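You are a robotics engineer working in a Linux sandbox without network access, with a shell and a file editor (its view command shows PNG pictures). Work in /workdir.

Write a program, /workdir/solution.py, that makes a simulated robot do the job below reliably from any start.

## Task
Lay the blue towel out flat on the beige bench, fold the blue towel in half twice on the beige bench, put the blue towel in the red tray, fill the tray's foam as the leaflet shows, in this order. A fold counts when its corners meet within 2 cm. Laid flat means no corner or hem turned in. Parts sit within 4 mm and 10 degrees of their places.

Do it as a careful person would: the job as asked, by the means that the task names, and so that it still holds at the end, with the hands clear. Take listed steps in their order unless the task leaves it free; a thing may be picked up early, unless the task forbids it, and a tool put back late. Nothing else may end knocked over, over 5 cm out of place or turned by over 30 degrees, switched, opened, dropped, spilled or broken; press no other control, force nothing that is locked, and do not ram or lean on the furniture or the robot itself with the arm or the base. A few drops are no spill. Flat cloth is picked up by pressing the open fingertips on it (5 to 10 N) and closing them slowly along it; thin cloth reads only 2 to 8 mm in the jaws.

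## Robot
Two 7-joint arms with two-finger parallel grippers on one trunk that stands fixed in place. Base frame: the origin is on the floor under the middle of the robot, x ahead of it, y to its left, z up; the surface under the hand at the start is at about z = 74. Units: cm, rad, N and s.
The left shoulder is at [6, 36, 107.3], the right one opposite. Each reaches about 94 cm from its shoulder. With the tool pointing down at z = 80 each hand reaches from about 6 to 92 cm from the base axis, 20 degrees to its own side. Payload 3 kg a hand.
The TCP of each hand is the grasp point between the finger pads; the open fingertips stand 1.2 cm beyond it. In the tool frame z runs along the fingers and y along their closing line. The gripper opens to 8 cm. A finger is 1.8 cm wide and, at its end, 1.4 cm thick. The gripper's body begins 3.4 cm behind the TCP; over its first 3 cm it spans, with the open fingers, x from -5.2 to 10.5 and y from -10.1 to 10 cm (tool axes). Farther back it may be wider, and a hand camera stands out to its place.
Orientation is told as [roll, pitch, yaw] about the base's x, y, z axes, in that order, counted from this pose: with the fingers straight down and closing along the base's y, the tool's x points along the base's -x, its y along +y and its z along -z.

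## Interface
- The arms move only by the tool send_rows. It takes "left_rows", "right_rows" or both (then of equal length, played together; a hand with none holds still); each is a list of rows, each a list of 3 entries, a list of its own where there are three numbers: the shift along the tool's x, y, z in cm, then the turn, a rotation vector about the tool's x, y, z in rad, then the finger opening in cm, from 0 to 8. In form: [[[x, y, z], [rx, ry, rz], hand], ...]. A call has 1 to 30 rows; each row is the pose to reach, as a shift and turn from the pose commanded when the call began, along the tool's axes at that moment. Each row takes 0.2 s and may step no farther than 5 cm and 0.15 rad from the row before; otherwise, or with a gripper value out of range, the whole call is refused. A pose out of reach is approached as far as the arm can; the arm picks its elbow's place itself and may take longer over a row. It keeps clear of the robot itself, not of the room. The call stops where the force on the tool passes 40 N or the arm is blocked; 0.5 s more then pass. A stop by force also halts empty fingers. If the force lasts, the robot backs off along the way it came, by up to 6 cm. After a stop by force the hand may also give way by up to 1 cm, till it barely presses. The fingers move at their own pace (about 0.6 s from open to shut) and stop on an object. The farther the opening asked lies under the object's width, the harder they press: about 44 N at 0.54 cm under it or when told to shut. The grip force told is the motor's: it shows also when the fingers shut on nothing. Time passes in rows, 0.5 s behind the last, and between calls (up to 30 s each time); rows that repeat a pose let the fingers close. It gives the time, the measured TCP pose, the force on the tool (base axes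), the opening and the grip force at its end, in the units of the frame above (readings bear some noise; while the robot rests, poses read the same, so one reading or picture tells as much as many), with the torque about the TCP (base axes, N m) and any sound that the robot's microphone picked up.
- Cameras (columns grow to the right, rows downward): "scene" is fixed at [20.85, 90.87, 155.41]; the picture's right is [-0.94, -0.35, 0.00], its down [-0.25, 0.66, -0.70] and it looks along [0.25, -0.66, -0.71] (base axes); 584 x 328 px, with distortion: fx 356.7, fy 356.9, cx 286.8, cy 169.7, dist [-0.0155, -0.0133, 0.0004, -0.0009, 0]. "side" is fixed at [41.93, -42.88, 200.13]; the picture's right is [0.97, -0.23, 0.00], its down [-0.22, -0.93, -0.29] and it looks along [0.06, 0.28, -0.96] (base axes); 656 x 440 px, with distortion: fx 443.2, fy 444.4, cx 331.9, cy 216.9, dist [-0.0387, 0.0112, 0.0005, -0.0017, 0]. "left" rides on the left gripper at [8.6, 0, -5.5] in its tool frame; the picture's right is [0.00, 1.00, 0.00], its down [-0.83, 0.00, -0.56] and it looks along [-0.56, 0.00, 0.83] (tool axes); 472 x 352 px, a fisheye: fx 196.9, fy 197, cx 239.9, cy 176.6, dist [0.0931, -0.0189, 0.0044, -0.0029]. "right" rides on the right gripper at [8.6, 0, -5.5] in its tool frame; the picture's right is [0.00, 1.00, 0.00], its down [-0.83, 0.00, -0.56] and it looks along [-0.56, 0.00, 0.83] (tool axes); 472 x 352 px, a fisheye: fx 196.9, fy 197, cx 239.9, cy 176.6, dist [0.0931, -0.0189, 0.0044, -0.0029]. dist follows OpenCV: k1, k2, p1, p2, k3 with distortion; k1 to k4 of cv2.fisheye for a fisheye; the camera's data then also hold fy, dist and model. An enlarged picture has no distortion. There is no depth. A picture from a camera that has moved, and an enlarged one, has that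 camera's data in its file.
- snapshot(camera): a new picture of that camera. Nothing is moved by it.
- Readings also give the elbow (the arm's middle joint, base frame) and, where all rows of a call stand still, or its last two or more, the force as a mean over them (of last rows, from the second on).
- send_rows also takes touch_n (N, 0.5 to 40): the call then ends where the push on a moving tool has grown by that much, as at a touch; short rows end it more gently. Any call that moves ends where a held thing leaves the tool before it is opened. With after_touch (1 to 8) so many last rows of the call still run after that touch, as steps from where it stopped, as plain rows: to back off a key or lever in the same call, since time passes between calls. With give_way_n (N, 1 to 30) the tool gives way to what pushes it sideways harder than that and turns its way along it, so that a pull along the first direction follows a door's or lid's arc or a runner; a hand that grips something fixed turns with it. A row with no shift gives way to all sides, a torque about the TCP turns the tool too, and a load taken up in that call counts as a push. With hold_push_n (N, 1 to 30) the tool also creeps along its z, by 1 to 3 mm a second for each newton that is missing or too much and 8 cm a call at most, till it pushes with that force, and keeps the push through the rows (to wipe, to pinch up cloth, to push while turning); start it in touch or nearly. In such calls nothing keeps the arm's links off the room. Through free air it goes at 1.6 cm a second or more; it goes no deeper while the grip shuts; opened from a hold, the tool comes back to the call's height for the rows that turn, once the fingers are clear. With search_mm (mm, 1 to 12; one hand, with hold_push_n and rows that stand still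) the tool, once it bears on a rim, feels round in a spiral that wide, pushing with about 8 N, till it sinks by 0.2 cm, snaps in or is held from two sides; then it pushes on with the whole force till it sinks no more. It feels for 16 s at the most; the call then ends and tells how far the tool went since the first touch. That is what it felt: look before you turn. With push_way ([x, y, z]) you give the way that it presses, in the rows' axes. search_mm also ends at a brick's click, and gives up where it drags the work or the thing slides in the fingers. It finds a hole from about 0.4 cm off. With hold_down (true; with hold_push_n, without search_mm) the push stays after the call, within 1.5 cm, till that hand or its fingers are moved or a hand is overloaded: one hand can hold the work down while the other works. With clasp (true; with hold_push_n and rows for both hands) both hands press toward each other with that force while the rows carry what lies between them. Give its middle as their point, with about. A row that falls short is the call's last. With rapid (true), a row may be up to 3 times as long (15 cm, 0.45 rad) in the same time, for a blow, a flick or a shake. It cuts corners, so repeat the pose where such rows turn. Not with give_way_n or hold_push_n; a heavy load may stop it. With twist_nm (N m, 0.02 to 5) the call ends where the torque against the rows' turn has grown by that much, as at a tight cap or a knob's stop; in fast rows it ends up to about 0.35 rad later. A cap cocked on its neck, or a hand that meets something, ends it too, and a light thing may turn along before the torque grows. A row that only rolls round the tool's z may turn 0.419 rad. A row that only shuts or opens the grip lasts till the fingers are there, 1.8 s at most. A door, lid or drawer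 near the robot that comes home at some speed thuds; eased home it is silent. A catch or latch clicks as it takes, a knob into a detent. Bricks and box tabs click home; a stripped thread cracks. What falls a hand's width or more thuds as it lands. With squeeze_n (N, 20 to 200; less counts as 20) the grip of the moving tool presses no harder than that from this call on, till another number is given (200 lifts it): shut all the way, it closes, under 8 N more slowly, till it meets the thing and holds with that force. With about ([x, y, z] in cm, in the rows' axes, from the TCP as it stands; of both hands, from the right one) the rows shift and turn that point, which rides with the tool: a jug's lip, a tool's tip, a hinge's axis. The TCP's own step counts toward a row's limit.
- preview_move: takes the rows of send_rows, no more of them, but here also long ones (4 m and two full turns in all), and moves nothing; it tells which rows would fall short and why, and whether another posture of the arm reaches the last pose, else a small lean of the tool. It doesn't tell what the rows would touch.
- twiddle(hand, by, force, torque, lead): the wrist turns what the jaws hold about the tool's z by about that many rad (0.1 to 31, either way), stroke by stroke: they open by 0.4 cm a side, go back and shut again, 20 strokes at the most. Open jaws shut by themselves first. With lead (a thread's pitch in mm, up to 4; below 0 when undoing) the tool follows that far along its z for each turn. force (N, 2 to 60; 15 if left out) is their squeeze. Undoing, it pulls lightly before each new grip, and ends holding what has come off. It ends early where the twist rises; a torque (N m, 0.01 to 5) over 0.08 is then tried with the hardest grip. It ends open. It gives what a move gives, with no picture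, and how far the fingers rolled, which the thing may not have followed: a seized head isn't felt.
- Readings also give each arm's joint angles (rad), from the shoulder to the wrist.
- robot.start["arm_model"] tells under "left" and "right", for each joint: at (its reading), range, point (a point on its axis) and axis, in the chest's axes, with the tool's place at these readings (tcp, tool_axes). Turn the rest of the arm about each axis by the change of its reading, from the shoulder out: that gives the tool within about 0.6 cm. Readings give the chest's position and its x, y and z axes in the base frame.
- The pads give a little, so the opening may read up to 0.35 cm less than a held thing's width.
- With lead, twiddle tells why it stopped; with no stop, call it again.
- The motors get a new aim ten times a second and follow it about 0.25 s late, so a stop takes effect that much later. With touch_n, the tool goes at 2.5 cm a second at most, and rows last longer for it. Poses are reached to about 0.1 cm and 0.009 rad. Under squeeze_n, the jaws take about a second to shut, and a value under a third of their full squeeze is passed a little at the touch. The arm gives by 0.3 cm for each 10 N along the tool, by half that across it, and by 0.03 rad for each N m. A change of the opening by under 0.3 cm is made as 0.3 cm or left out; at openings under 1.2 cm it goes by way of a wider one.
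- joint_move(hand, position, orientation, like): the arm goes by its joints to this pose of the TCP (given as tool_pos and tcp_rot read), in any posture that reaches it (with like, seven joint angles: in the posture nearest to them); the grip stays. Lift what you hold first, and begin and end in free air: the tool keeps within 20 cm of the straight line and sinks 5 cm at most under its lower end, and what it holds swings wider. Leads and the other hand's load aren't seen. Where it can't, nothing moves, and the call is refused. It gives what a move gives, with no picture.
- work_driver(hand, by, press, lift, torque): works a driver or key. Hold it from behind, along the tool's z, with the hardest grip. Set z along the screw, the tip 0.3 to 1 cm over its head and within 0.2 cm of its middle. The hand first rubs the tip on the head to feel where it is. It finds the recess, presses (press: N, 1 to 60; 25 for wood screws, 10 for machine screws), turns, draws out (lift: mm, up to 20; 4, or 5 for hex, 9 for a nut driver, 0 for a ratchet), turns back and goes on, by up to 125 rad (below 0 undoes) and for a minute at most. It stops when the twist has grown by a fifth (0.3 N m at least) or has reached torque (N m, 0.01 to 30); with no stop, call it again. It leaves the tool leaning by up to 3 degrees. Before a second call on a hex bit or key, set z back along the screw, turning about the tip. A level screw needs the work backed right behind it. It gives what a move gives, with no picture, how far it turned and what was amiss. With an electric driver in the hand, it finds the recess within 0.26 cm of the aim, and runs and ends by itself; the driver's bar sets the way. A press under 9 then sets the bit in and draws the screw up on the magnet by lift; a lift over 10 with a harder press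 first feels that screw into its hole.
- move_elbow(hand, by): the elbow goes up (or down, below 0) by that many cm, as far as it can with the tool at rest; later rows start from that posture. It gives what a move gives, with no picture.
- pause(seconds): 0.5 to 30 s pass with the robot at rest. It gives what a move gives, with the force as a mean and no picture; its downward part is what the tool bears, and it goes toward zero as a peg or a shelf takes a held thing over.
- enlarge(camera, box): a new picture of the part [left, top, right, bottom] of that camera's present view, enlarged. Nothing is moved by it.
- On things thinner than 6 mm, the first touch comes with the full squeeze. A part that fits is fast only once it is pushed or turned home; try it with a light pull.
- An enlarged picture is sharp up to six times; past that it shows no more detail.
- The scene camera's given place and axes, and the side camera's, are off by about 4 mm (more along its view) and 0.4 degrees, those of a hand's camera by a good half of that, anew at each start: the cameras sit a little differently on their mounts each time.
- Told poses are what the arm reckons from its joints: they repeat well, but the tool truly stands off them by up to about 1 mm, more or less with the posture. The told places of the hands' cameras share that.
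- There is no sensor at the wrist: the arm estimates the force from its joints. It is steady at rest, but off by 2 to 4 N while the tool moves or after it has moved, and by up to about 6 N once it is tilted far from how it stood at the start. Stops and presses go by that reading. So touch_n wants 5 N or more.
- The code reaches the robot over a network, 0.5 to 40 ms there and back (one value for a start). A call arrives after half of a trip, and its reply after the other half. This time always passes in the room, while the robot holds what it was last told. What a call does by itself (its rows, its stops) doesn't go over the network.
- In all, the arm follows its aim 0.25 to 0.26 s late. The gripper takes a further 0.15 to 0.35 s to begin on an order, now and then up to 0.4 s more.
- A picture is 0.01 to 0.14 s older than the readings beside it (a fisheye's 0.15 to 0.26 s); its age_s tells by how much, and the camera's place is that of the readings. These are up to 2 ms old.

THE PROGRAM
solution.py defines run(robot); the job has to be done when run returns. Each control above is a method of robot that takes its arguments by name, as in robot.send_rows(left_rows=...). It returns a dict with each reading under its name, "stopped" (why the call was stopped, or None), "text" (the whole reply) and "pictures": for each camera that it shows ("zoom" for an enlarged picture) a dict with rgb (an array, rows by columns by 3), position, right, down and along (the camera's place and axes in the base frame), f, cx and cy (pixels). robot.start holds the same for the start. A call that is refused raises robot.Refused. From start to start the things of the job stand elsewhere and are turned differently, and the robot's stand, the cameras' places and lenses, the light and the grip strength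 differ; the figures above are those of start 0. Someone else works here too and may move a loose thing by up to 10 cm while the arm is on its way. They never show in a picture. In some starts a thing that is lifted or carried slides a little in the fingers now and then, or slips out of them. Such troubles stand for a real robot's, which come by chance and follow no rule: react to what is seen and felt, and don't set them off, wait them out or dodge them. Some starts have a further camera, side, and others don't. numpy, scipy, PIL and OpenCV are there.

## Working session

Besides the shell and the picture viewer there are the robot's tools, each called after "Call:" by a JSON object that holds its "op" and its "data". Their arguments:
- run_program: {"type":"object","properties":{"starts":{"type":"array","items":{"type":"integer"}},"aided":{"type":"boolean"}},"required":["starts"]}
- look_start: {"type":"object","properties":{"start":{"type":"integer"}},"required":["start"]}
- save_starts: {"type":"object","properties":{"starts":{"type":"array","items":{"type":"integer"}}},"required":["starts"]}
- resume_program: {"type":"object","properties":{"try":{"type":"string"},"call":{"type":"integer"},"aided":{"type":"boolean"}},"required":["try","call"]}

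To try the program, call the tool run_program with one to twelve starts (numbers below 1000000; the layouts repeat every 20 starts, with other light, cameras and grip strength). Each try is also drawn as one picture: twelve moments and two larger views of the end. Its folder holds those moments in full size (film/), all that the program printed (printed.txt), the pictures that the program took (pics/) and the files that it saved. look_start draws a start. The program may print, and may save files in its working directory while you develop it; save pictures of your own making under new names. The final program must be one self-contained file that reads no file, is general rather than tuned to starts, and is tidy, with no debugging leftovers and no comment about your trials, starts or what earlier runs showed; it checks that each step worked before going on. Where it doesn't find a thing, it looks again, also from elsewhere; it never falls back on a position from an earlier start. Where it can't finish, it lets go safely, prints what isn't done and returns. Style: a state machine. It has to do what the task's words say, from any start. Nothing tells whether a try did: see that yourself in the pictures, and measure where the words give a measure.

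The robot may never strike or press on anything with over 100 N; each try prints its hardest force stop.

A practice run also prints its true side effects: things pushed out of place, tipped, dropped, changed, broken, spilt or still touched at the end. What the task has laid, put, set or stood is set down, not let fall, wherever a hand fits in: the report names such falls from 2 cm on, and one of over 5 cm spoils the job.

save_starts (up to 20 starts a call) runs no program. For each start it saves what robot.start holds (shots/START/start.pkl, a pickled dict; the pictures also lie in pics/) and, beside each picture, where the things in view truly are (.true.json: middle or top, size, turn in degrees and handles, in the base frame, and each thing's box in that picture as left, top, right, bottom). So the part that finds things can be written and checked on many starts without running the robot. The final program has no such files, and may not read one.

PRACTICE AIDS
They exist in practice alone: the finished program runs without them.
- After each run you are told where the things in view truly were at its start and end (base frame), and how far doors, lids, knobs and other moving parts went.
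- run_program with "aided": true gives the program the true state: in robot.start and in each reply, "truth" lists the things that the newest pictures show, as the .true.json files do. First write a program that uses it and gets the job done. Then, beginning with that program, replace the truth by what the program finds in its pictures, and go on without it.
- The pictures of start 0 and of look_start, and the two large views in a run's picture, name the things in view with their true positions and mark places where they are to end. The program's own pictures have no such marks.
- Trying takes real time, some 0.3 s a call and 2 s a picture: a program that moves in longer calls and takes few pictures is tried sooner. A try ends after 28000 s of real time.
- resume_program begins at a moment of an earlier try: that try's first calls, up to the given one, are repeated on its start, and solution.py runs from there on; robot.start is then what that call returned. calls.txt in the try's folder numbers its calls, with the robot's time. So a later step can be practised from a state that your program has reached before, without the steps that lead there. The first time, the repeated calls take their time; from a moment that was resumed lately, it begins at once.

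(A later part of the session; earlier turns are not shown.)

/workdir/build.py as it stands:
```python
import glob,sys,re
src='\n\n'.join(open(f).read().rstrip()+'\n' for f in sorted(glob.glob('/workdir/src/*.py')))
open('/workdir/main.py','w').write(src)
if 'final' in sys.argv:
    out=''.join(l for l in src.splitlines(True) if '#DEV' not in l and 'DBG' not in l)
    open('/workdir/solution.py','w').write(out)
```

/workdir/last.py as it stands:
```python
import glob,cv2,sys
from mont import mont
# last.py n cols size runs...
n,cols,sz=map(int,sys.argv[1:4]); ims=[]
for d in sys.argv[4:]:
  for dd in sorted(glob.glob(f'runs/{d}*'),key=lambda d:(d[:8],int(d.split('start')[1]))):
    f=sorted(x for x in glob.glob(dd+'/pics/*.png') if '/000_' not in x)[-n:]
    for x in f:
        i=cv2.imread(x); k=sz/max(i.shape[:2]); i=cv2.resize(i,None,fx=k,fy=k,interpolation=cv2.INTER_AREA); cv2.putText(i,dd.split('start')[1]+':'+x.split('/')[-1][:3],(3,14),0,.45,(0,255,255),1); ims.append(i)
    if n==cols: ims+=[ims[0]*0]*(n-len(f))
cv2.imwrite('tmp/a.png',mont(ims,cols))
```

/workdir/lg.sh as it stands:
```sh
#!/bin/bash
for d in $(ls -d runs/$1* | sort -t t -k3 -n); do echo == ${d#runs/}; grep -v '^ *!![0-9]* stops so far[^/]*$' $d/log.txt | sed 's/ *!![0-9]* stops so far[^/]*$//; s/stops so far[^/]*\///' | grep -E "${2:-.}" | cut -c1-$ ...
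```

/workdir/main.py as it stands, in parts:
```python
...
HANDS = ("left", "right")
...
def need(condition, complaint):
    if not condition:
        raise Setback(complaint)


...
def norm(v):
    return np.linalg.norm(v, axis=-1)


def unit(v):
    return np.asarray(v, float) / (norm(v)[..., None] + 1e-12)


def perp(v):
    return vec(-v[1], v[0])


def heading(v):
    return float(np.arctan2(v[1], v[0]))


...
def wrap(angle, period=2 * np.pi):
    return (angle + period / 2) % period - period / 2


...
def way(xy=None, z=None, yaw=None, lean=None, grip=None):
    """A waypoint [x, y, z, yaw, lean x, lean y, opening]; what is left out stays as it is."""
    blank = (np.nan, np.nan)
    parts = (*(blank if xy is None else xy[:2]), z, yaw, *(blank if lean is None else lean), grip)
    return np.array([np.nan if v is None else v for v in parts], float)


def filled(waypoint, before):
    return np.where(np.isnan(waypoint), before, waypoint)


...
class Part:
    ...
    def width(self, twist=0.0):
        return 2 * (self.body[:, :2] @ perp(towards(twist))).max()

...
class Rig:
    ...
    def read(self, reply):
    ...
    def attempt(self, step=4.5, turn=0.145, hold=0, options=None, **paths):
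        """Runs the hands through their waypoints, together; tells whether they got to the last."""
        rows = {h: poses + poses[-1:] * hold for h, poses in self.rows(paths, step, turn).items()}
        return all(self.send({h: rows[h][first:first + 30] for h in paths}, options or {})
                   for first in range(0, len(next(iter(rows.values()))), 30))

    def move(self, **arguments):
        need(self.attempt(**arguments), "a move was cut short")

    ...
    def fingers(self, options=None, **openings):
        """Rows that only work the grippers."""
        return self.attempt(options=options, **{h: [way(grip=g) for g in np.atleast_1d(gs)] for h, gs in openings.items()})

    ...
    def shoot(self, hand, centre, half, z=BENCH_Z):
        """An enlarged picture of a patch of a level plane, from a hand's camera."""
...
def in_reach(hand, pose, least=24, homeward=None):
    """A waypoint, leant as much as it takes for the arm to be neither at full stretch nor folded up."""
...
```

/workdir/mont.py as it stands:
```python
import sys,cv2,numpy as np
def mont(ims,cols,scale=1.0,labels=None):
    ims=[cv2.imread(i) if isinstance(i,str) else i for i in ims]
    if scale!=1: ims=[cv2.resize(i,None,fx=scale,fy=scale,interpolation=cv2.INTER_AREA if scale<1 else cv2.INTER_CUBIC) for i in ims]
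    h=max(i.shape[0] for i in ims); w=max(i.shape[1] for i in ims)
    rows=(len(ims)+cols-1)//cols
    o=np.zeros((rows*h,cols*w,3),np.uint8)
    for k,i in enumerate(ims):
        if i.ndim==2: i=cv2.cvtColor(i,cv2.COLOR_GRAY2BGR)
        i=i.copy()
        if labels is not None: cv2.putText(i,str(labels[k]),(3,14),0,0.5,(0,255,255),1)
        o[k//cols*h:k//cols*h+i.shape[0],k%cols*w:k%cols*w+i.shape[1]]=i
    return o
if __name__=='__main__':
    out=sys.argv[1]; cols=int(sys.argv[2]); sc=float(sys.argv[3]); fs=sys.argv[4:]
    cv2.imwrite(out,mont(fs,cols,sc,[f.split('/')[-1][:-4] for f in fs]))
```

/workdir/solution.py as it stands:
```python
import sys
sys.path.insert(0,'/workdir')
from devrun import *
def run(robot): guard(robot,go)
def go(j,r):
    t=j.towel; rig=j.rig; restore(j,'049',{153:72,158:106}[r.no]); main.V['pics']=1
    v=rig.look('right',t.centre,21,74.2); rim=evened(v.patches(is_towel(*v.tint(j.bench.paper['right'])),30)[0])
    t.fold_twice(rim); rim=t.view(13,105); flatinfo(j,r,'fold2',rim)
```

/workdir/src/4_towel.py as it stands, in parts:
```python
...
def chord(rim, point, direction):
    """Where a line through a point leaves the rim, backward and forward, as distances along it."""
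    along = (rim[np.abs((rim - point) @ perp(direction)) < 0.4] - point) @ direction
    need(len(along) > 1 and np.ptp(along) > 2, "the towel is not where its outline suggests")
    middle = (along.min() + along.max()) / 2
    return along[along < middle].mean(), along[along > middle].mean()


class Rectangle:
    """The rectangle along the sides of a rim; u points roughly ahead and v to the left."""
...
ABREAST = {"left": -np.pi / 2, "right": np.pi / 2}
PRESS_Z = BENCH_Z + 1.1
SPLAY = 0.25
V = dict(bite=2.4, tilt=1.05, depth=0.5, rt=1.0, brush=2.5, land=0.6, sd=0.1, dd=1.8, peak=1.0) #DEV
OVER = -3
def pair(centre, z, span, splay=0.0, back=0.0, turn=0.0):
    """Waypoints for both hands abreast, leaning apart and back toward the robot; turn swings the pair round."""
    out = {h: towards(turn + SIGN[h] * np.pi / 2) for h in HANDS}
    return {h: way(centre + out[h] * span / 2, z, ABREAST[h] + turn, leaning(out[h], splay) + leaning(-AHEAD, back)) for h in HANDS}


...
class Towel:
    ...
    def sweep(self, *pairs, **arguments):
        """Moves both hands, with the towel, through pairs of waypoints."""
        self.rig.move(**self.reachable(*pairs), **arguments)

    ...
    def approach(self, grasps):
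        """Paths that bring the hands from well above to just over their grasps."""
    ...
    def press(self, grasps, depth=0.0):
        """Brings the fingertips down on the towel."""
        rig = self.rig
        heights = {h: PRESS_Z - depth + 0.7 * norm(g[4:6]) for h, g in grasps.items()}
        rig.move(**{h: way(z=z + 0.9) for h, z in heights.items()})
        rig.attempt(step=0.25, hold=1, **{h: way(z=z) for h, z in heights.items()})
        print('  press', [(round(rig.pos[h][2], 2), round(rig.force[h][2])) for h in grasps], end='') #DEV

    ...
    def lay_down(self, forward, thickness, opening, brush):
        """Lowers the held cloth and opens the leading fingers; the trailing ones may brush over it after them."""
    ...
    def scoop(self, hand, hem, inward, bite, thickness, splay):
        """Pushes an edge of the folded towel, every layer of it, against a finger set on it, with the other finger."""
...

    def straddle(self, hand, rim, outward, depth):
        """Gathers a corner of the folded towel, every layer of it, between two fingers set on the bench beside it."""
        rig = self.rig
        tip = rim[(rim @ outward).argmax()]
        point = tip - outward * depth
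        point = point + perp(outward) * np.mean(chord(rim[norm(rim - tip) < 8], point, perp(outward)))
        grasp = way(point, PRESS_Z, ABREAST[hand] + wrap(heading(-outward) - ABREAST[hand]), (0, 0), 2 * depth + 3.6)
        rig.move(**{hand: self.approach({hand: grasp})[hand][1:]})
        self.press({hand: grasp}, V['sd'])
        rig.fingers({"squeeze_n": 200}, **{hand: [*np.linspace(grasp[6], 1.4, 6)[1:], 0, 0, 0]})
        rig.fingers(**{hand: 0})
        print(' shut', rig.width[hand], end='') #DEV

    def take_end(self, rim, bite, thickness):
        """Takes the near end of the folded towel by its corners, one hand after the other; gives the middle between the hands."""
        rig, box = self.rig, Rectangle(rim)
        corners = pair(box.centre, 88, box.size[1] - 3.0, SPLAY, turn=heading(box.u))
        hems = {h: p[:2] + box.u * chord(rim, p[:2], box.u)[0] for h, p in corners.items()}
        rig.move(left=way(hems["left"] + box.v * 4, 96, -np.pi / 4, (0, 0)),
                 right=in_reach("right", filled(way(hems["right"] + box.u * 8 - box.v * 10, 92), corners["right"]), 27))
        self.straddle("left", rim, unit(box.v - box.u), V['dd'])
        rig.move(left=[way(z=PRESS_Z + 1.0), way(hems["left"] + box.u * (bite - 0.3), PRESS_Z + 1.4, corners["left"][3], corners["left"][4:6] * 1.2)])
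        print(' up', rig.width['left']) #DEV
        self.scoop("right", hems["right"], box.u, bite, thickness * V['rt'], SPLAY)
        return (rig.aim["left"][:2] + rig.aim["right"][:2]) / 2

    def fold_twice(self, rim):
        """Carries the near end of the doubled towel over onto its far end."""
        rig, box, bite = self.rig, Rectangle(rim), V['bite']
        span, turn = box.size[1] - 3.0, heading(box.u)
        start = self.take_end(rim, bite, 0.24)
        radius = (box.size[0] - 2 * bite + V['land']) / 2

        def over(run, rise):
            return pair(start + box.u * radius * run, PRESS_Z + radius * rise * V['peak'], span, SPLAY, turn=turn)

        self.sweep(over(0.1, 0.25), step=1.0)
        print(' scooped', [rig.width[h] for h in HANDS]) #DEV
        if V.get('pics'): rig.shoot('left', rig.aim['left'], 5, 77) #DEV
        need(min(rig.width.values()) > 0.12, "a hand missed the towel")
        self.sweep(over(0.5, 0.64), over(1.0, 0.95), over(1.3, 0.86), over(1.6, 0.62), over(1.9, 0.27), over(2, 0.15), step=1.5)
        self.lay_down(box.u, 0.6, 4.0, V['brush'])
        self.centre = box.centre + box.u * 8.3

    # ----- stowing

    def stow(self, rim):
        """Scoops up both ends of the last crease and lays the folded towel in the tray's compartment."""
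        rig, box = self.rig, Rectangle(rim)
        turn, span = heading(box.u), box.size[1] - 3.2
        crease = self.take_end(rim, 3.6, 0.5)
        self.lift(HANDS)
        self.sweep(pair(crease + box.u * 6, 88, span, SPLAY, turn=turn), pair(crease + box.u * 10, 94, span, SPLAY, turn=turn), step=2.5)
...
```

View /workdir/runs/052_start153/film.png

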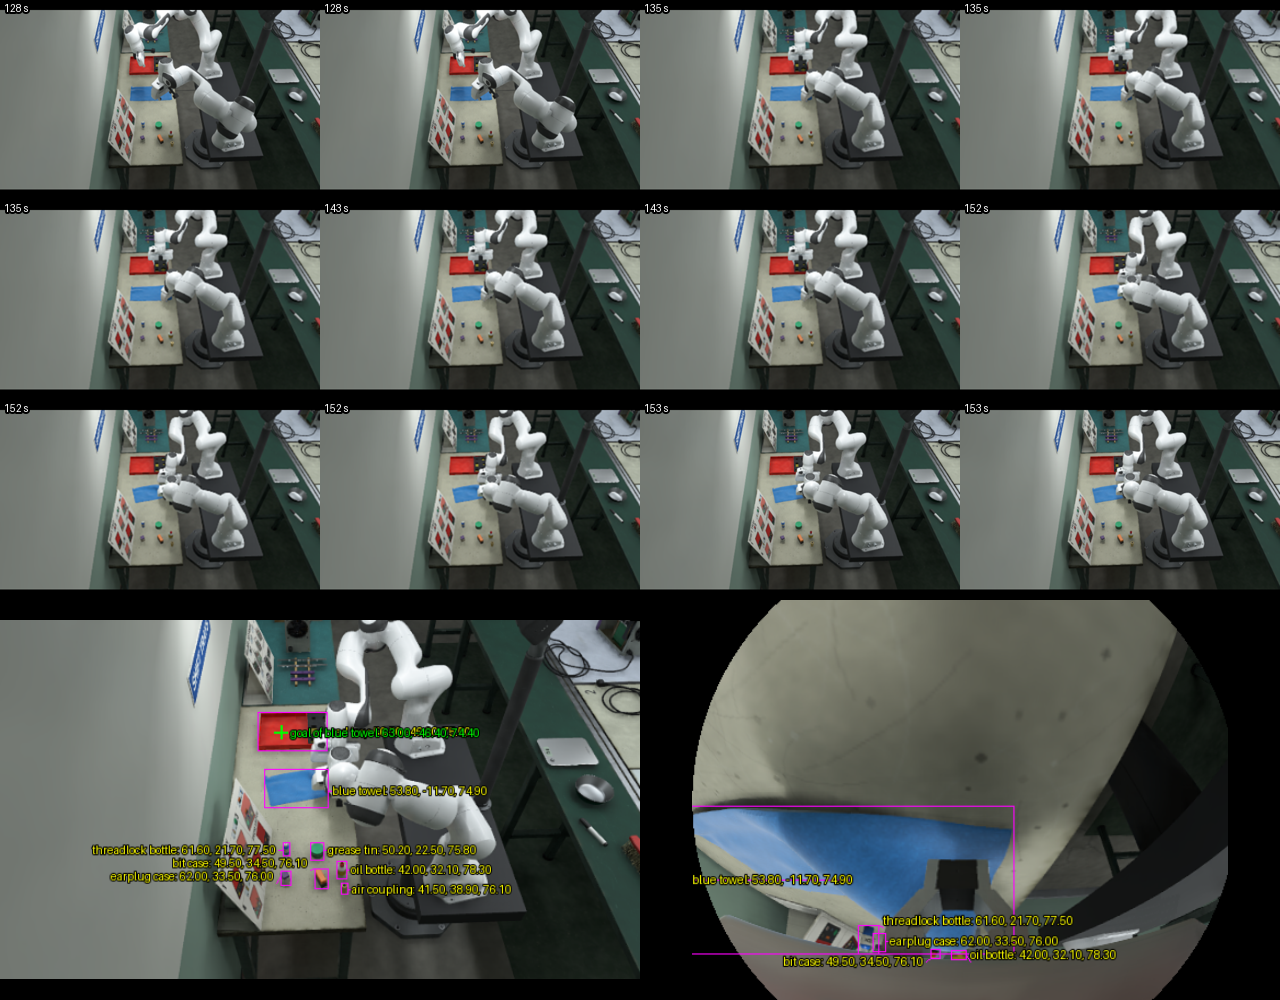

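```bash
cd /workdir && python - <<'E'
s=open('src/4_towel.py').read()
a=s.index('    def straddle'); b=s.index('    # ----- stowing')
s=s[:a]+'''    def straddle(self, hand, rim, outward, depth):
        """Gathers a corner of the folded towel, every layer of it, between two fingers set on the bench beside it."""
        rig, half = self.rig, depth + 0.9
        tip = rim[(rim @ outward).argmax()]
        point = tip - outward * depth
        point = point + perp(outward) * np.mean(chord(rim[norm(rim - tip) < 8], point - outward, perp(outward)))
        grasp = way(point, PRESS_Z, ABREAST[hand] + wrap(heading(-outward) - ABREAST[hand]), (0, 0), 2 * half + 2.4)
        rig.move(**{hand: self.approach({hand: grasp})[hand][1:]})
        if V.get('pics'): rig.shoot('left', point, 5, 74) #DEV
        self.press({hand: grasp}, V['sd'])
        gaps = (2 * half + 1.2, *np.linspace(2 * half, 1.4, 7), 0, 0, 0)
        rig.attempt(options={"squeeze_n": 200}, **{hand: [way(point - outward * max(half - max(gap, 0.8) / 2, 0), grip=gap) for gap in gaps]})
        rig.fingers(**{hand: 0})
        print(' shut', rig.width[hand], end='') #DEV

    def take_end(self, rim, bite, thickness):
        """Takes the near end of the folded towel by its corners, one hand after the other."""
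        rig, box = self.rig, Rectangle(rim)
        corners = pair(box.centre, 88, box.size[1] - 3.0, SPLAY, turn=heading(box.u))
        hems = {h: p[:2] + box.u * chord(rim, p[:2], box.u)[0] for h, p in corners.items()}
        rig.move(left=way(hems["left"] + box.v * 4, 96, -np.pi / 4, (0, 0)),
                 right=in_reach("right", filled(way(hems["right"] + box.u * 8 - box.v * 10, 92), corners["right"]), 27))
        self.straddle("left", rim, unit(box.v - box.u), V['dd'])
        held = (V['dd'] + 0.9) * 1.41
        rig.move(left=[way(z=PRESS_Z + 0.8), way(hems["left"] + box.u * held + box.v * (2.2 - held), PRESS_Z + 1.0, corners["left"][3], corners["left"][4:6] * 1.2)])
        print(' up', rig.width['left']) #DEV
        if V.get('pics'): rig.shoot('right', box.centre, 18, 74); rig.robot.tw('left') #DEV
        self.scoop("right", hems["right"], box.u, bite, thickness * V['rt'], SPLAY)
        return {"left": held, "right": bite - 0.35}

    def fold_twice(self, rim):
        """Carries the near end of the doubled towel over onto its far end."""
        rig, box = self.rig, Rectangle(rim)
        bites = self.take_end(rim, V['bite'], 0.24)
        starts, level = {h: rig.aim[h][:2] for h in HANDS}, pair(box.centre, 0, 0, SPLAY, turn=heading(box.u))
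        radii = {h: (box.size[0] - 2 * bites[h] + V['land']) / 2 for h in HANDS}

        def over(run, rise):
            return {h: filled(way(starts[h] + box.u * r * run, PRESS_Z + r * rise * V['peak']), level[h]) for h, r in radii.items()}

        self.sweep(over(0.15, 0.25), step=1.0)
        print(' scooped', [rig.width[h] for h in HANDS]) #DEV
        if V.get('pics'): rig.shoot('left', rig.aim['left'], 5, 77); rig.robot.tw('lifted') #DEV
        need(min(rig.width.values()) > 0.12, "a hand missed the towel")
        self.sweep(over(0.55, 0.64), over(1.0, 0.95), over(1.3, 0.86), over(1.6, 0.62), over(1.9, 0.27), over(2, 0.15), step=1.5)
        self.lay_down(box.u, V['rz'], 4.0, V['brush'])
        self.centre = box.centre + box.u * 8.3

'''+s[b:]
s=s.replace("land=0.6, sd=0.1, dd=1.8","land=0.0, sd=0.1, dd=1.3, rz=0.7")
open('src/4_towel.py','w').write(s)
E
python build.py
```

```text
(no output)
```

Call:
{"op": "resume_program", "data": {"try": "049_start153", "call": 72, "aided": true}}

```text
start 153: the program ran to its end; ended at 170 s after 26 calls; force stops 1, the hardest at 40 N; side effects: none; picture: runs/053_start153/film.png
truly, at the start (base frame, cm): blue towel middle [61.5, -11.7, 75.9], its own corners [[65.2, -10.1, 74.1], [70.9, -15.6, 75.6], [65.6, -23.0, 75.1], [52.7, -3.4, 74.1]], 31% lying open; beige bench top [59.7, -7.0, 74.0], turned -90.0 degrees; red tray top [63.0, -39.0, 74.4], turned -90.0 degrees; grease tin middle [50.2, 22.5, 75.8], turned 7.0 degrees; oil bottle middle [42.0, 32.1, 78.3], turned -12.0 degrees; threadlock bottle middle [61.6, 21.7, 77.5], turned 20.0 degrees; bit case middle [49.5, 34.5, 76.1], turned -66.0 degrees; earplug case middle [62.0, 33.5, 76.0], turned 24.0 degrees; air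 coupling middle [41.5, 38.9, 76.1], turned 105.0 degrees; leaflet middle [75.8, 31.4, 88.3], turned -94.0 degrees; red tray middle [56.5, -39.0, 75.5], turned -90.0 degrees
truly, at the end (base frame, cm): blue towel middle [65.3, -12.1, 74.8], its own corners [[71.7, -3.7, 74.3], [71.5, -4.0, 74.1], [73.0, -5.9, 74.8], [76.1, -8.0, 75.8]], 26% lying open; beige bench top [59.7, -7.0, 74.0], turned -90.0 degrees; red tray top [63.0, -46.4, 74.4], turned -90.0 degrees; grease tin middle [50.2, 22.5, 75.8], turned 7.0 degrees; oil bottle middle [42.0, 32.1, 78.3], turned -12.0 degrees; threadlock bottle middle [61.6, 21.7, 77.5], turned 20.0 degrees; bit case middle [49.5, 34.5, 76.1], turned -66.0 degrees; earplug case middle [62.0, 33.5, 76.0], turned 24.0 degrees; air coupling middle [41.5, 38.9, 76.1], turned 105.0 degrees; leaflet middle [75.8, 31.4, 88.3], turned -94.0 degrees; red tray middle [56.5, -46.3, 75.5], turned -90.0 degrees
```

```bash
cd /workdir; ./lg.sh 053 | cut -c1-220; python last.py 5 5 380 053
```

```text
== 053_start153
  press [(75.22, 6)]  !!7 stopped in row 1 (left hand):  limit at 40 N
 shut 0.32 up 0.3
[left] #10 t145/66 (35.8 23.9 0.3) (35.6 23.7 0.1) (5.3 21.0 1.3) (5.4 20.6 1.4) 0.46 top 3.5 meet 0.4
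  press 75.55 6 shut 75.63 8 0.78 scooped [0.29, 0.18]
[lifted] #16 t153/118 (35.6 23.8 0.3) (35.5 23.5 0.1) (7.4 21.1 3.8) (7.5 20.7 3.8) 0.43 top 5.8 meet 0.4
[open] #20 t162/179 (35.8 23.8 0.3) (35.5 23.5 0.1) (36.3 21.5 1.2) (38.5 19.7 3.8) 0.24 top 4.4 MEET 5.0
[fold2] #24 t170/209 (35.8 23.8 0.3) (35.5 23.5 0.1) (37.0 21.6 0.8) (40.1 19.5 1.8) 0.26 top 3.6 MEET 6.2
   F 2 [17.75 16.41] fill 0.978 gaps [0.4 1.  1.4 2.5] c [29.66  3.41] -0.09 @24 t170
```

View /workdir/tmp/a.png

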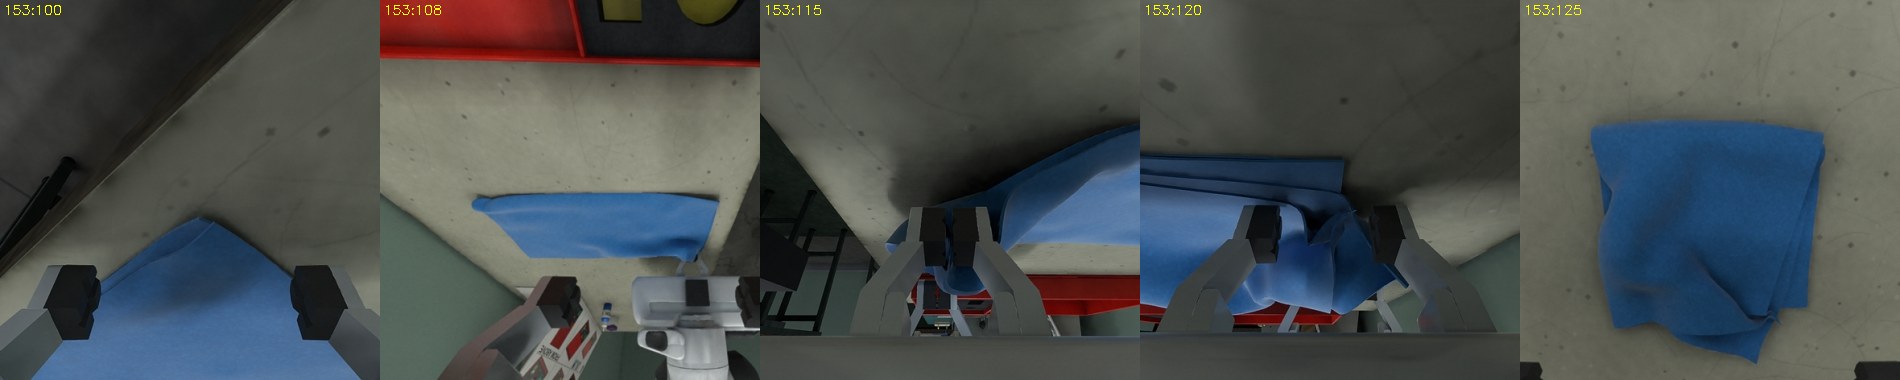

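```bash
cd /workdir; ls; wc -l src/*.py; cat src/0_base.py src/1_see.py
```

```text
__pycache__
build.py
core.py
data
dev.py
devrun.py
exp.py
heapshow.py
kin.py
last.py
lg.sh
lib.py
main.py
mont.py
pics
runs
shots
show.py
solution.py
src
start0
t_col.py
t_corner.py
t_foam.py
t_part.py
tmp
  160 src/0_base.py
  161 src/1_see.py
  146 src/2_rig.py
  287 src/3_parts.py
  378 src/4_towel.py
   35 src/5_job.py
 1167 total
"""Spreads and folds the blue towel, stows it in the red tray and fills the tray's foam."""
from collections import Counter
from dataclasses import dataclass
from itertools import product
from typing import Callable

import cv2
import numpy as np
from scipy.ndimage import gaussian_filter1d, map_coordinates
from scipy.optimize import least_squares
from scipy.spatial.transform import Rotation

HANDS = ("left", "right")
SIGN = {"left": 1.0, "right": -1.0}
SHOULDER = {"left": np.array([6.0, 36.0, 107.3]), "right": np.array([6.0, -36.0, 107.3])}
DOWN = np.diag([-1.0, 1.0, -1.0])
BENCH_Z, POCKET_Z, FOAM_Z = 74.0, 74.5, 76.26
TOWEL_SIDE = 33.3


class Setback(Exception):
    """A step did not come off; the state machine decides how to go on."""


def need(condition, complaint):
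    if not condition:
        raise Setback(complaint)


# ---------------------------------------------------------------- geometry

def vec(*values):
    return np.array(values, float)


AHEAD, LEFT = vec(1, 0), vec(0, 1)


def norm(v):
    return np.linalg.norm(v, axis=-1)


def unit(v):
    return np.asarray(v, float) / (norm(v)[..., None] + 1e-12)


def perp(v):
    return vec(-v[1], v[0])


def heading(v):
    return float(np.arctan2(v[1], v[0]))


def towards(angle):
    return vec(np.cos(angle), np.sin(angle))


def wrap(angle, period=2 * np.pi):
    return (angle + period / 2) % period - period / 2


def bearing(hand, xy):
    return heading(np.asarray(xy)[:2] - SHOULDER[hand][:2])


def grid(*ranges):
    return np.stack(np.meshgrid(*ranges, indexing="ij"), -1)


def posed(points, pose):
    """Points of a thing that stands at pose [x, y, z, yaw]."""
    c, s = towards(pose[3])
    return np.asarray(points) @ np.array([[c, s, 0], [-s, c, 0], [0, 0, 1]]) + pose[:3]


def box_distance(offsets, half):
    """Signed distance from a box about the origin."""
    out = np.abs(offsets) - half
    return norm(np.maximum(out, 0)) + np.minimum(out.max(-1), 0)


def frame(yaw, lean=(0.0, 0.0)):
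    """Tool axes: fingers down, turned by yaw, then leant by a level rotation vector."""
    turn = Rotation.from_rotvec([lean[0], lean[1], 0]) * Rotation.from_rotvec([0, 0, yaw])
    return turn.as_matrix() @ DOWN


def leaning(side, angle):
    """The lean that takes the gripper's body toward a side."""
    return perp(unit(side)) * angle


def way(xy=None, z=None, yaw=None, lean=None, grip=None):
    """A waypoint [x, y, z, yaw, lean x, lean y, opening]; what is left out stays as it is."""
    blank = (np.nan, np.nan)
    parts = (*(blank if xy is None else xy[:2]), z, yaw, *(blank if lean is None else lean), grip)
    return np.array([np.nan if v is None else v for v in parts], float)


def filled(waypoint, before):
    return np.where(np.isnan(waypoint), before, waypoint)


def turned(*profile):
    """Points on a body of revolution, from (height, radius) pairs."""
    return np.array([[*(r * towards(a)), z] for z, r in profile for a in np.arange(32) * np.pi / 16])


def boxed(*profile):
    """Points round a block, from (height, half length, half width)."""
    steps = np.linspace(-1, 1, 5 + int(1.5 * profile[0][1]))
    rim = [(i, j) for i in steps for j in steps if 1 in (abs(i), abs(j))]
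    return np.array([[i * a, j * b, z] for z, a, b in profile for i, j in rim])


COMPASS = np.array([towards(a) for a in np.arange(24) * np.pi / 12]).T


# ---------------------------------------------------------------- the things of the job

@dataclass(eq=False)
class Part:
    name: str
    colour: Callable        # which tints belong to its coloured portion
    marker: np.ndarray      # points on that portion
    body: np.ndarray        # points on all of it
    waist: float            # the height up to which its sides are straight
    pocket: tuple           # its place in the tray: x, y, yaw
    hole: tuple             # the pocket's radius, or its half length and half width
    period: float = 0.0     # the turn after which it looks the same; 0 if it is round

    def width(self, twist=0.0):
        return 2 * (self.body[:, :2] @ perp(towards(twist))).max()

    @property
    def height(self):
        return self.body[:, 2].max()


OIL = Part("oil bottle", lambda u, v, w: (u > 0.6) & (v > -0.15), turned((5.95, 0.74), (7.07, 0.74), (8.6, 0.1)),
           turned((0, 1.58), (2.5, 1.58), (5, 1.58), (7.1, 0.74), (8, 0.3), (8.6, 0.1)), 5.0, (-13.5, -7.5, 0), (1.67,))
TIN = Part("grease tin", lambda u, v, w: (u < -0.62) & (v < 0.05), turned((2.8, 2.4), (3.6, 2.4)),
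           turned((0, 2.35), (2.5, 2.4), (3.6, 2.4)), 3.6, (-13.0, 7.0, 0), (2.45,))
BITS = Part("bit case", lambda u, v, w: (u > 0.3) & (v < -0.25), boxed((2.42, 2.6, 1.0), (4.05, 2.6, 1.0), (4.2, 2.45, 0.85)),
            boxed((0, 2.65, 1.08), (2.5, 2.65, 1.08), (4.2, 2.65, 1.08)), 4.1, (-7.5, 0.53, np.pi / 2), (2.76, 1.19), np.pi)
LOCK = Part("threadlock bottle", lambda u, v, w: (u < -0.3) & (v > 0.42), turned((3.95, 1.15), (4.03, 1.15)),
            turned((0, 1.15), (2, 1.15), (4, 1.15), (5.8, 0.7), (7.1, 0.15)), 4.0, (-14.0, -0.37, 0), (1.22,))
COUPLING = Part("air coupling", lambda u, v, w: w < 0.72, turned((4.2, 0.6)),
                turned((0, 0.8), (2.5, 1.03), (4.2, 1.03)), 4.1, (-7.5, -7.5, 0), (0.93,))
PLUGS = Part("earplug case", lambda u, v, w: (u > 0) & (u < 0.5) & (v > 0.3), boxed((2.82, 1.19, 1.19), (3.85, 1.19, 1.19), (4, 1.04, 1.04)),
             boxed((0, 1.28, 1.28), (2.5, 1.28, 1.28), (4, 1.28, 1.28)), 3.9, (-7.2, 8.0, 0), (1.39, 1.39), np.pi / 2)
LEAFLET_ORDER = (OIL, TIN, BITS, LOCK, COUPLING, PLUGS)
TRAY = boxed((0, 17.5, 11.5), (3, 17.5, 11.5))
COMPARTMENT = vec(6.5, 0, 0.4)
LEAFLET = np.array([[10.2 * up, along, 28.7 * up] for up in np.linspace(0, 1, 20) for along in np.linspace(0, 42, 22)])


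def pocket_of(part, tray):
    return vec(*posed([*part.pocket[:2], POCKET_Z - BENCH_Z], tray), tray[3] + part.pocket[2])
# ---------------------------------------------------------------- seeing

def project(cam, points):
    """Pixels of base-frame points in a picture."""
    d = np.asarray(points, float) - cam["position"]
    x, y, z = d @ cam["right"], d @ cam["down"], d @ cam["along"]
    if cam.get("model") == "fisheye":
        r = np.hypot(x, y) + 1e-9
        t = np.arctan2(r, z)
        scale = t * np.polyval([*cam["dist"][3::-1], 1], t * t) / r
    else:
        scale = 1 / np.maximum(z, 1e-3)
    return np.stack([cam["f"] * x * scale + cam["cx"], cam.get("fy", cam["f"]) * y * scale + cam["cy"]], -1)


class TopView:
    """A picture redrawn as a map of a level plane: columns run along x, rows along y."""

    def __init__(self, cam, centre, half, z=BENCH_Z, res=0.1):
        half = np.broadcast_to(half, 2)
        self.eye, self.origin, self.z, self.res = vec(*cam["position"]), vec(*centre[:2]) - half, z, res
        self.xy = np.stack(np.meshgrid(*(o + np.arange(0, 2 * h, res) for o, h in zip(self.origin, half))), -1)
        uv = project(cam, np.dstack([self.xy, np.full(self.xy.shape[:2], z)])).astype(np.float32)
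        self.seen = ((uv > 0) & (uv < np.array(cam["rgb"].shape[1::-1]) - 1)).all(-1)
        smooth = cv2.GaussianBlur(cam["rgb"].astype(np.float32), (0, 0), 0.8)
        self.rgb = cv2.remap(smooth, uv[..., 0], uv[..., 1], cv2.INTER_LINEAR)

    def place(self, pixels):
        return self.origin + np.asarray(pixels, float) * self.res

    def cast(self, points):
        """Where points in space show on the map."""
        d = np.asarray(points, float) - self.eye
        return self.eye[:2] + d[..., :2] * (self.z - self.eye[2]) / np.minimum(d[..., 2:], -1.0)

    def sample(self, image, points):
        pixels = (self.cast(points) - self.origin) / self.res
        return map_coordinates(image, [pixels[..., 1], pixels[..., 0]], order=1, mode="nearest")

    def silhouette(self, points, margin=0.0):
        pixels = np.clip((self.cast(points) - self.origin) / self.res, -9999, 9999).astype(np.int32)
        mask, hull = np.zeros(self.seen.shape, np.uint8), cv2.convexHull(pixels)
        cv2.fillConvexPoly(mask, hull, 1)
        cv2.polylines(mask, [hull], True, 1, 1 + int(2 * margin / self.res))
        return mask > 0

    def tint(self, paper):
        """Redness and blueness beside the bench's own colour, and brightness beside the pixel's surroundings."""
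        c = self.rgb / paper + 0.08
        around = cv2.morphologyEx(c.max(-1), cv2.MORPH_CLOSE, np.ones((int(1.7 / self.res) | 1,) * 2))
        return np.log(c[..., 0] / c[..., 1]), np.log(c[..., 2] / c[..., 1]), c.max(-1) / around

    def patches(self, mask, least, speck=0.0, gap=0.0):
        """The rims of a mask's patches of at least that area, largest first."""
        mask = (mask & self.seen).astype(np.uint8)
        for operation, size in ((cv2.MORPH_OPEN, speck), (cv2.MORPH_CLOSE, gap)):
            kernel = cv2.getStructuringElement(cv2.MORPH_ELLIPSE, (int(size / self.res) | 1,) * 2)
            mask = cv2.morphologyEx(mask, operation, kernel)
        rims = sorted(cv2.findContours(mask, cv2.RETR_LIST, cv2.CHAIN_APPROX_NONE)[0], key=cv2.contourArea)
        return [self.place(rim[:, 0]) for rim in rims[::-1] if cv2.contourArea(rim) * self.res ** 2 > least]

    def match(self, rim, shape, z, yaws):
        """The pose at height z in which a shape best fills a rim, and the mean misfit."""
        reach = (rim @ COMPASS).max(0) + self.res / 2
        level = z + shape[:, 2].mean()
        scale = (self.eye[2] - level) / (self.eye[2] - self.z)
        guess = self.eye[:2] + (rim.mean(0) - self.eye[:2]) * scale

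        def misfit(p):
            return ((self.cast(posed(shape, vec(p[0], p[1], z, p[2]))) @ COMPASS).max(0) - reach) * scale

        yaw = min(yaws, key=lambda a: misfit([*guess, a]).std())
        fit = least_squares(lambda p: np.r_[misfit(p), 0.02 * (p[2] - yaw)], [*guess, yaw],
                            loss="soft_l1", f_scale=0.05, max_nfev=30)
        return vec(fit.x[0], fit.x[1], z, fit.x[2]), np.abs(fit.fun).mean()


def bench_colour(view):
    palest = view.rgb.min(-1)
    low, high = np.percentile(palest[view.seen], [60, 80])
    return np.median(view.rgb[view.seen & (palest >= low) & (palest <= high)], 0)


def is_towel(u, v, w):
    return (u < -0.25) & (v > 0.22)


def is_tray(u, v, w):
    return (u > 0.45) & (v > -0.3)


def is_brass(u, v, w):
    return (u > -0.05) & (u < 0.3) & (v < -0.11) & (w > 0.7)


def rises(view, shade, lines, across):
    """How much a shade rises across each of the lines."""
    rise = view.sample(shade, lines + across) - view.sample(shade, lines - across)
    return 0.7 * np.median(rise, -1) + 0.3 * rise.mean(-1)


def find_bench(view, paper, tray):
    """The bench's front edge, its left end and the pose of the leaflet's lower right corner."""
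    shade = np.clip((view.rgb / paper).max(-1), 0.57, 1.0)
    xs, ys = tray[0] - 16 - np.arange(0, 15, 0.1), tray[1] + np.arange(60, 105, 0.1)
    lines = grid(xs, tray[1] + np.arange(45, 75), [BENCH_Z])[:, :, 0]
    edge = xs[rises(view, shade, lines, vec(0.4, 0, 0)).argmax()]
    lines = grid(edge + np.arange(2, 22), ys, [BENCH_Z])[:, :, 0].swapaxes(0, 1)
    end = ys[rises(view, shade, lines, vec(0, -0.4, 0)).argmax()]
    v = view.tint(paper)[1]
    shade = np.clip(v, 0, 0.07) * (v < 0.2)
    feet = grid(edge + np.arange(20, 44, 0.2), [end - 25], [BENCH_Z], np.arange(-0.25, 0.25, 0.01)).reshape(-1, 4)
    line = np.outer(np.arange(-15, 10, 0.5), [0, 1, 0])
    foot = feet[rises(view, shade, np.array([posed(line, f) for f in feet]), vec(0.35, 0, 0)).argmax()]
    margin = posed(grid([0.6], np.arange(0, -36, -0.2), [0])[0, :, 0], foot)
    corner = margin[np.cumsum(view.sample(shade, margin) - 0.035).argmax()]
    return edge, end, vec(corner[0] - 0.6, corner[1], BENCH_Z, foot[3])


def find_parts(view, paper, hidden, floors):
    """Poses of the upright parts that a view shows; floors gives the height to look for each at."""
    tint, found, hidden = view.tint(paper), {}, hidden.copy()
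    for part in sorted(floors, key=lambda p: (p is COUPLING, p is not OIL)):
        yaws = np.arange(0, part.period, 0.26) if part.period else [0.0]
        rims = view.patches(part.colour(*tint) & ~hidden, 0.6, speck=0.25, gap=0.1 if part is COUPLING else 0.4)
        fits = [view.match(rim, part.marker, floors[part], yaws) for rim in rims if np.ptp(rim, axis=0).max() < 12]
        if part is COUPLING:
            fits = [fit for fit in fits if is_brass(*(view.sample(c, posed(turned((4.2, 0.85)), fit[0])) for c in tint)).mean() > 0.6]
        pose, misfit = min(fits, key=lambda fit: fit[1], default=(None, np.inf))
        if misfit < 0.1 + 0.004 * (view.eye[2] - BENCH_Z):
            found[part] = pose
            hidden |= view.silhouette(posed(part.body, pose), 0.3)
        globals().get('DBG', lambda *a: 0)(part, pose, misfit)
    return found


def pocket_distance(part, xy, tray):
    """Signed distance of level points from a pocket's wall."""
    pocket = pocket_of(part, tray)
    along = towards(pocket[3])
    offsets = (xy - pocket[:2]) @ np.array([along, perp(along)]).T
    return box_distance(offsets, part.hole) if part.period else norm(offsets) - part.hole[0]


def pocket_rays(view, tray, parts):
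    """For each empty pocket in view, the sight lines that graze what shows of its yellow floor."""
    yellow = view.rgb[..., :2].min(-1) - view.rgb[..., 2]
    rays = {}
    for part in parts:
        near = (pocket_distance(part, view.xy, tray) < 0.8) & view.seen
        floor = yellow[near & (yellow > 12)]
        if floor.size * view.res ** 2 > 0.4:
            for rim in view.patches(near & (yellow > 0.45 * np.median(floor)), 0.3)[:1]:
                rays[part] = np.c_[rim, np.full(len(rim), view.z)][::2] - view.eye
    return rays


def pocket_misfit(eye, rays, tray):
    """How far such sight lines miss their pocket's rim or the foot of its wall."""
    return np.concatenate([np.maximum(*(pocket_distance(part, (eye + r * (z - eye[2]) / r[:, 2:])[:, :2], tray)
                                        for z in (FOAM_Z, POCKET_Z))) for part, r in rays.items()])
```

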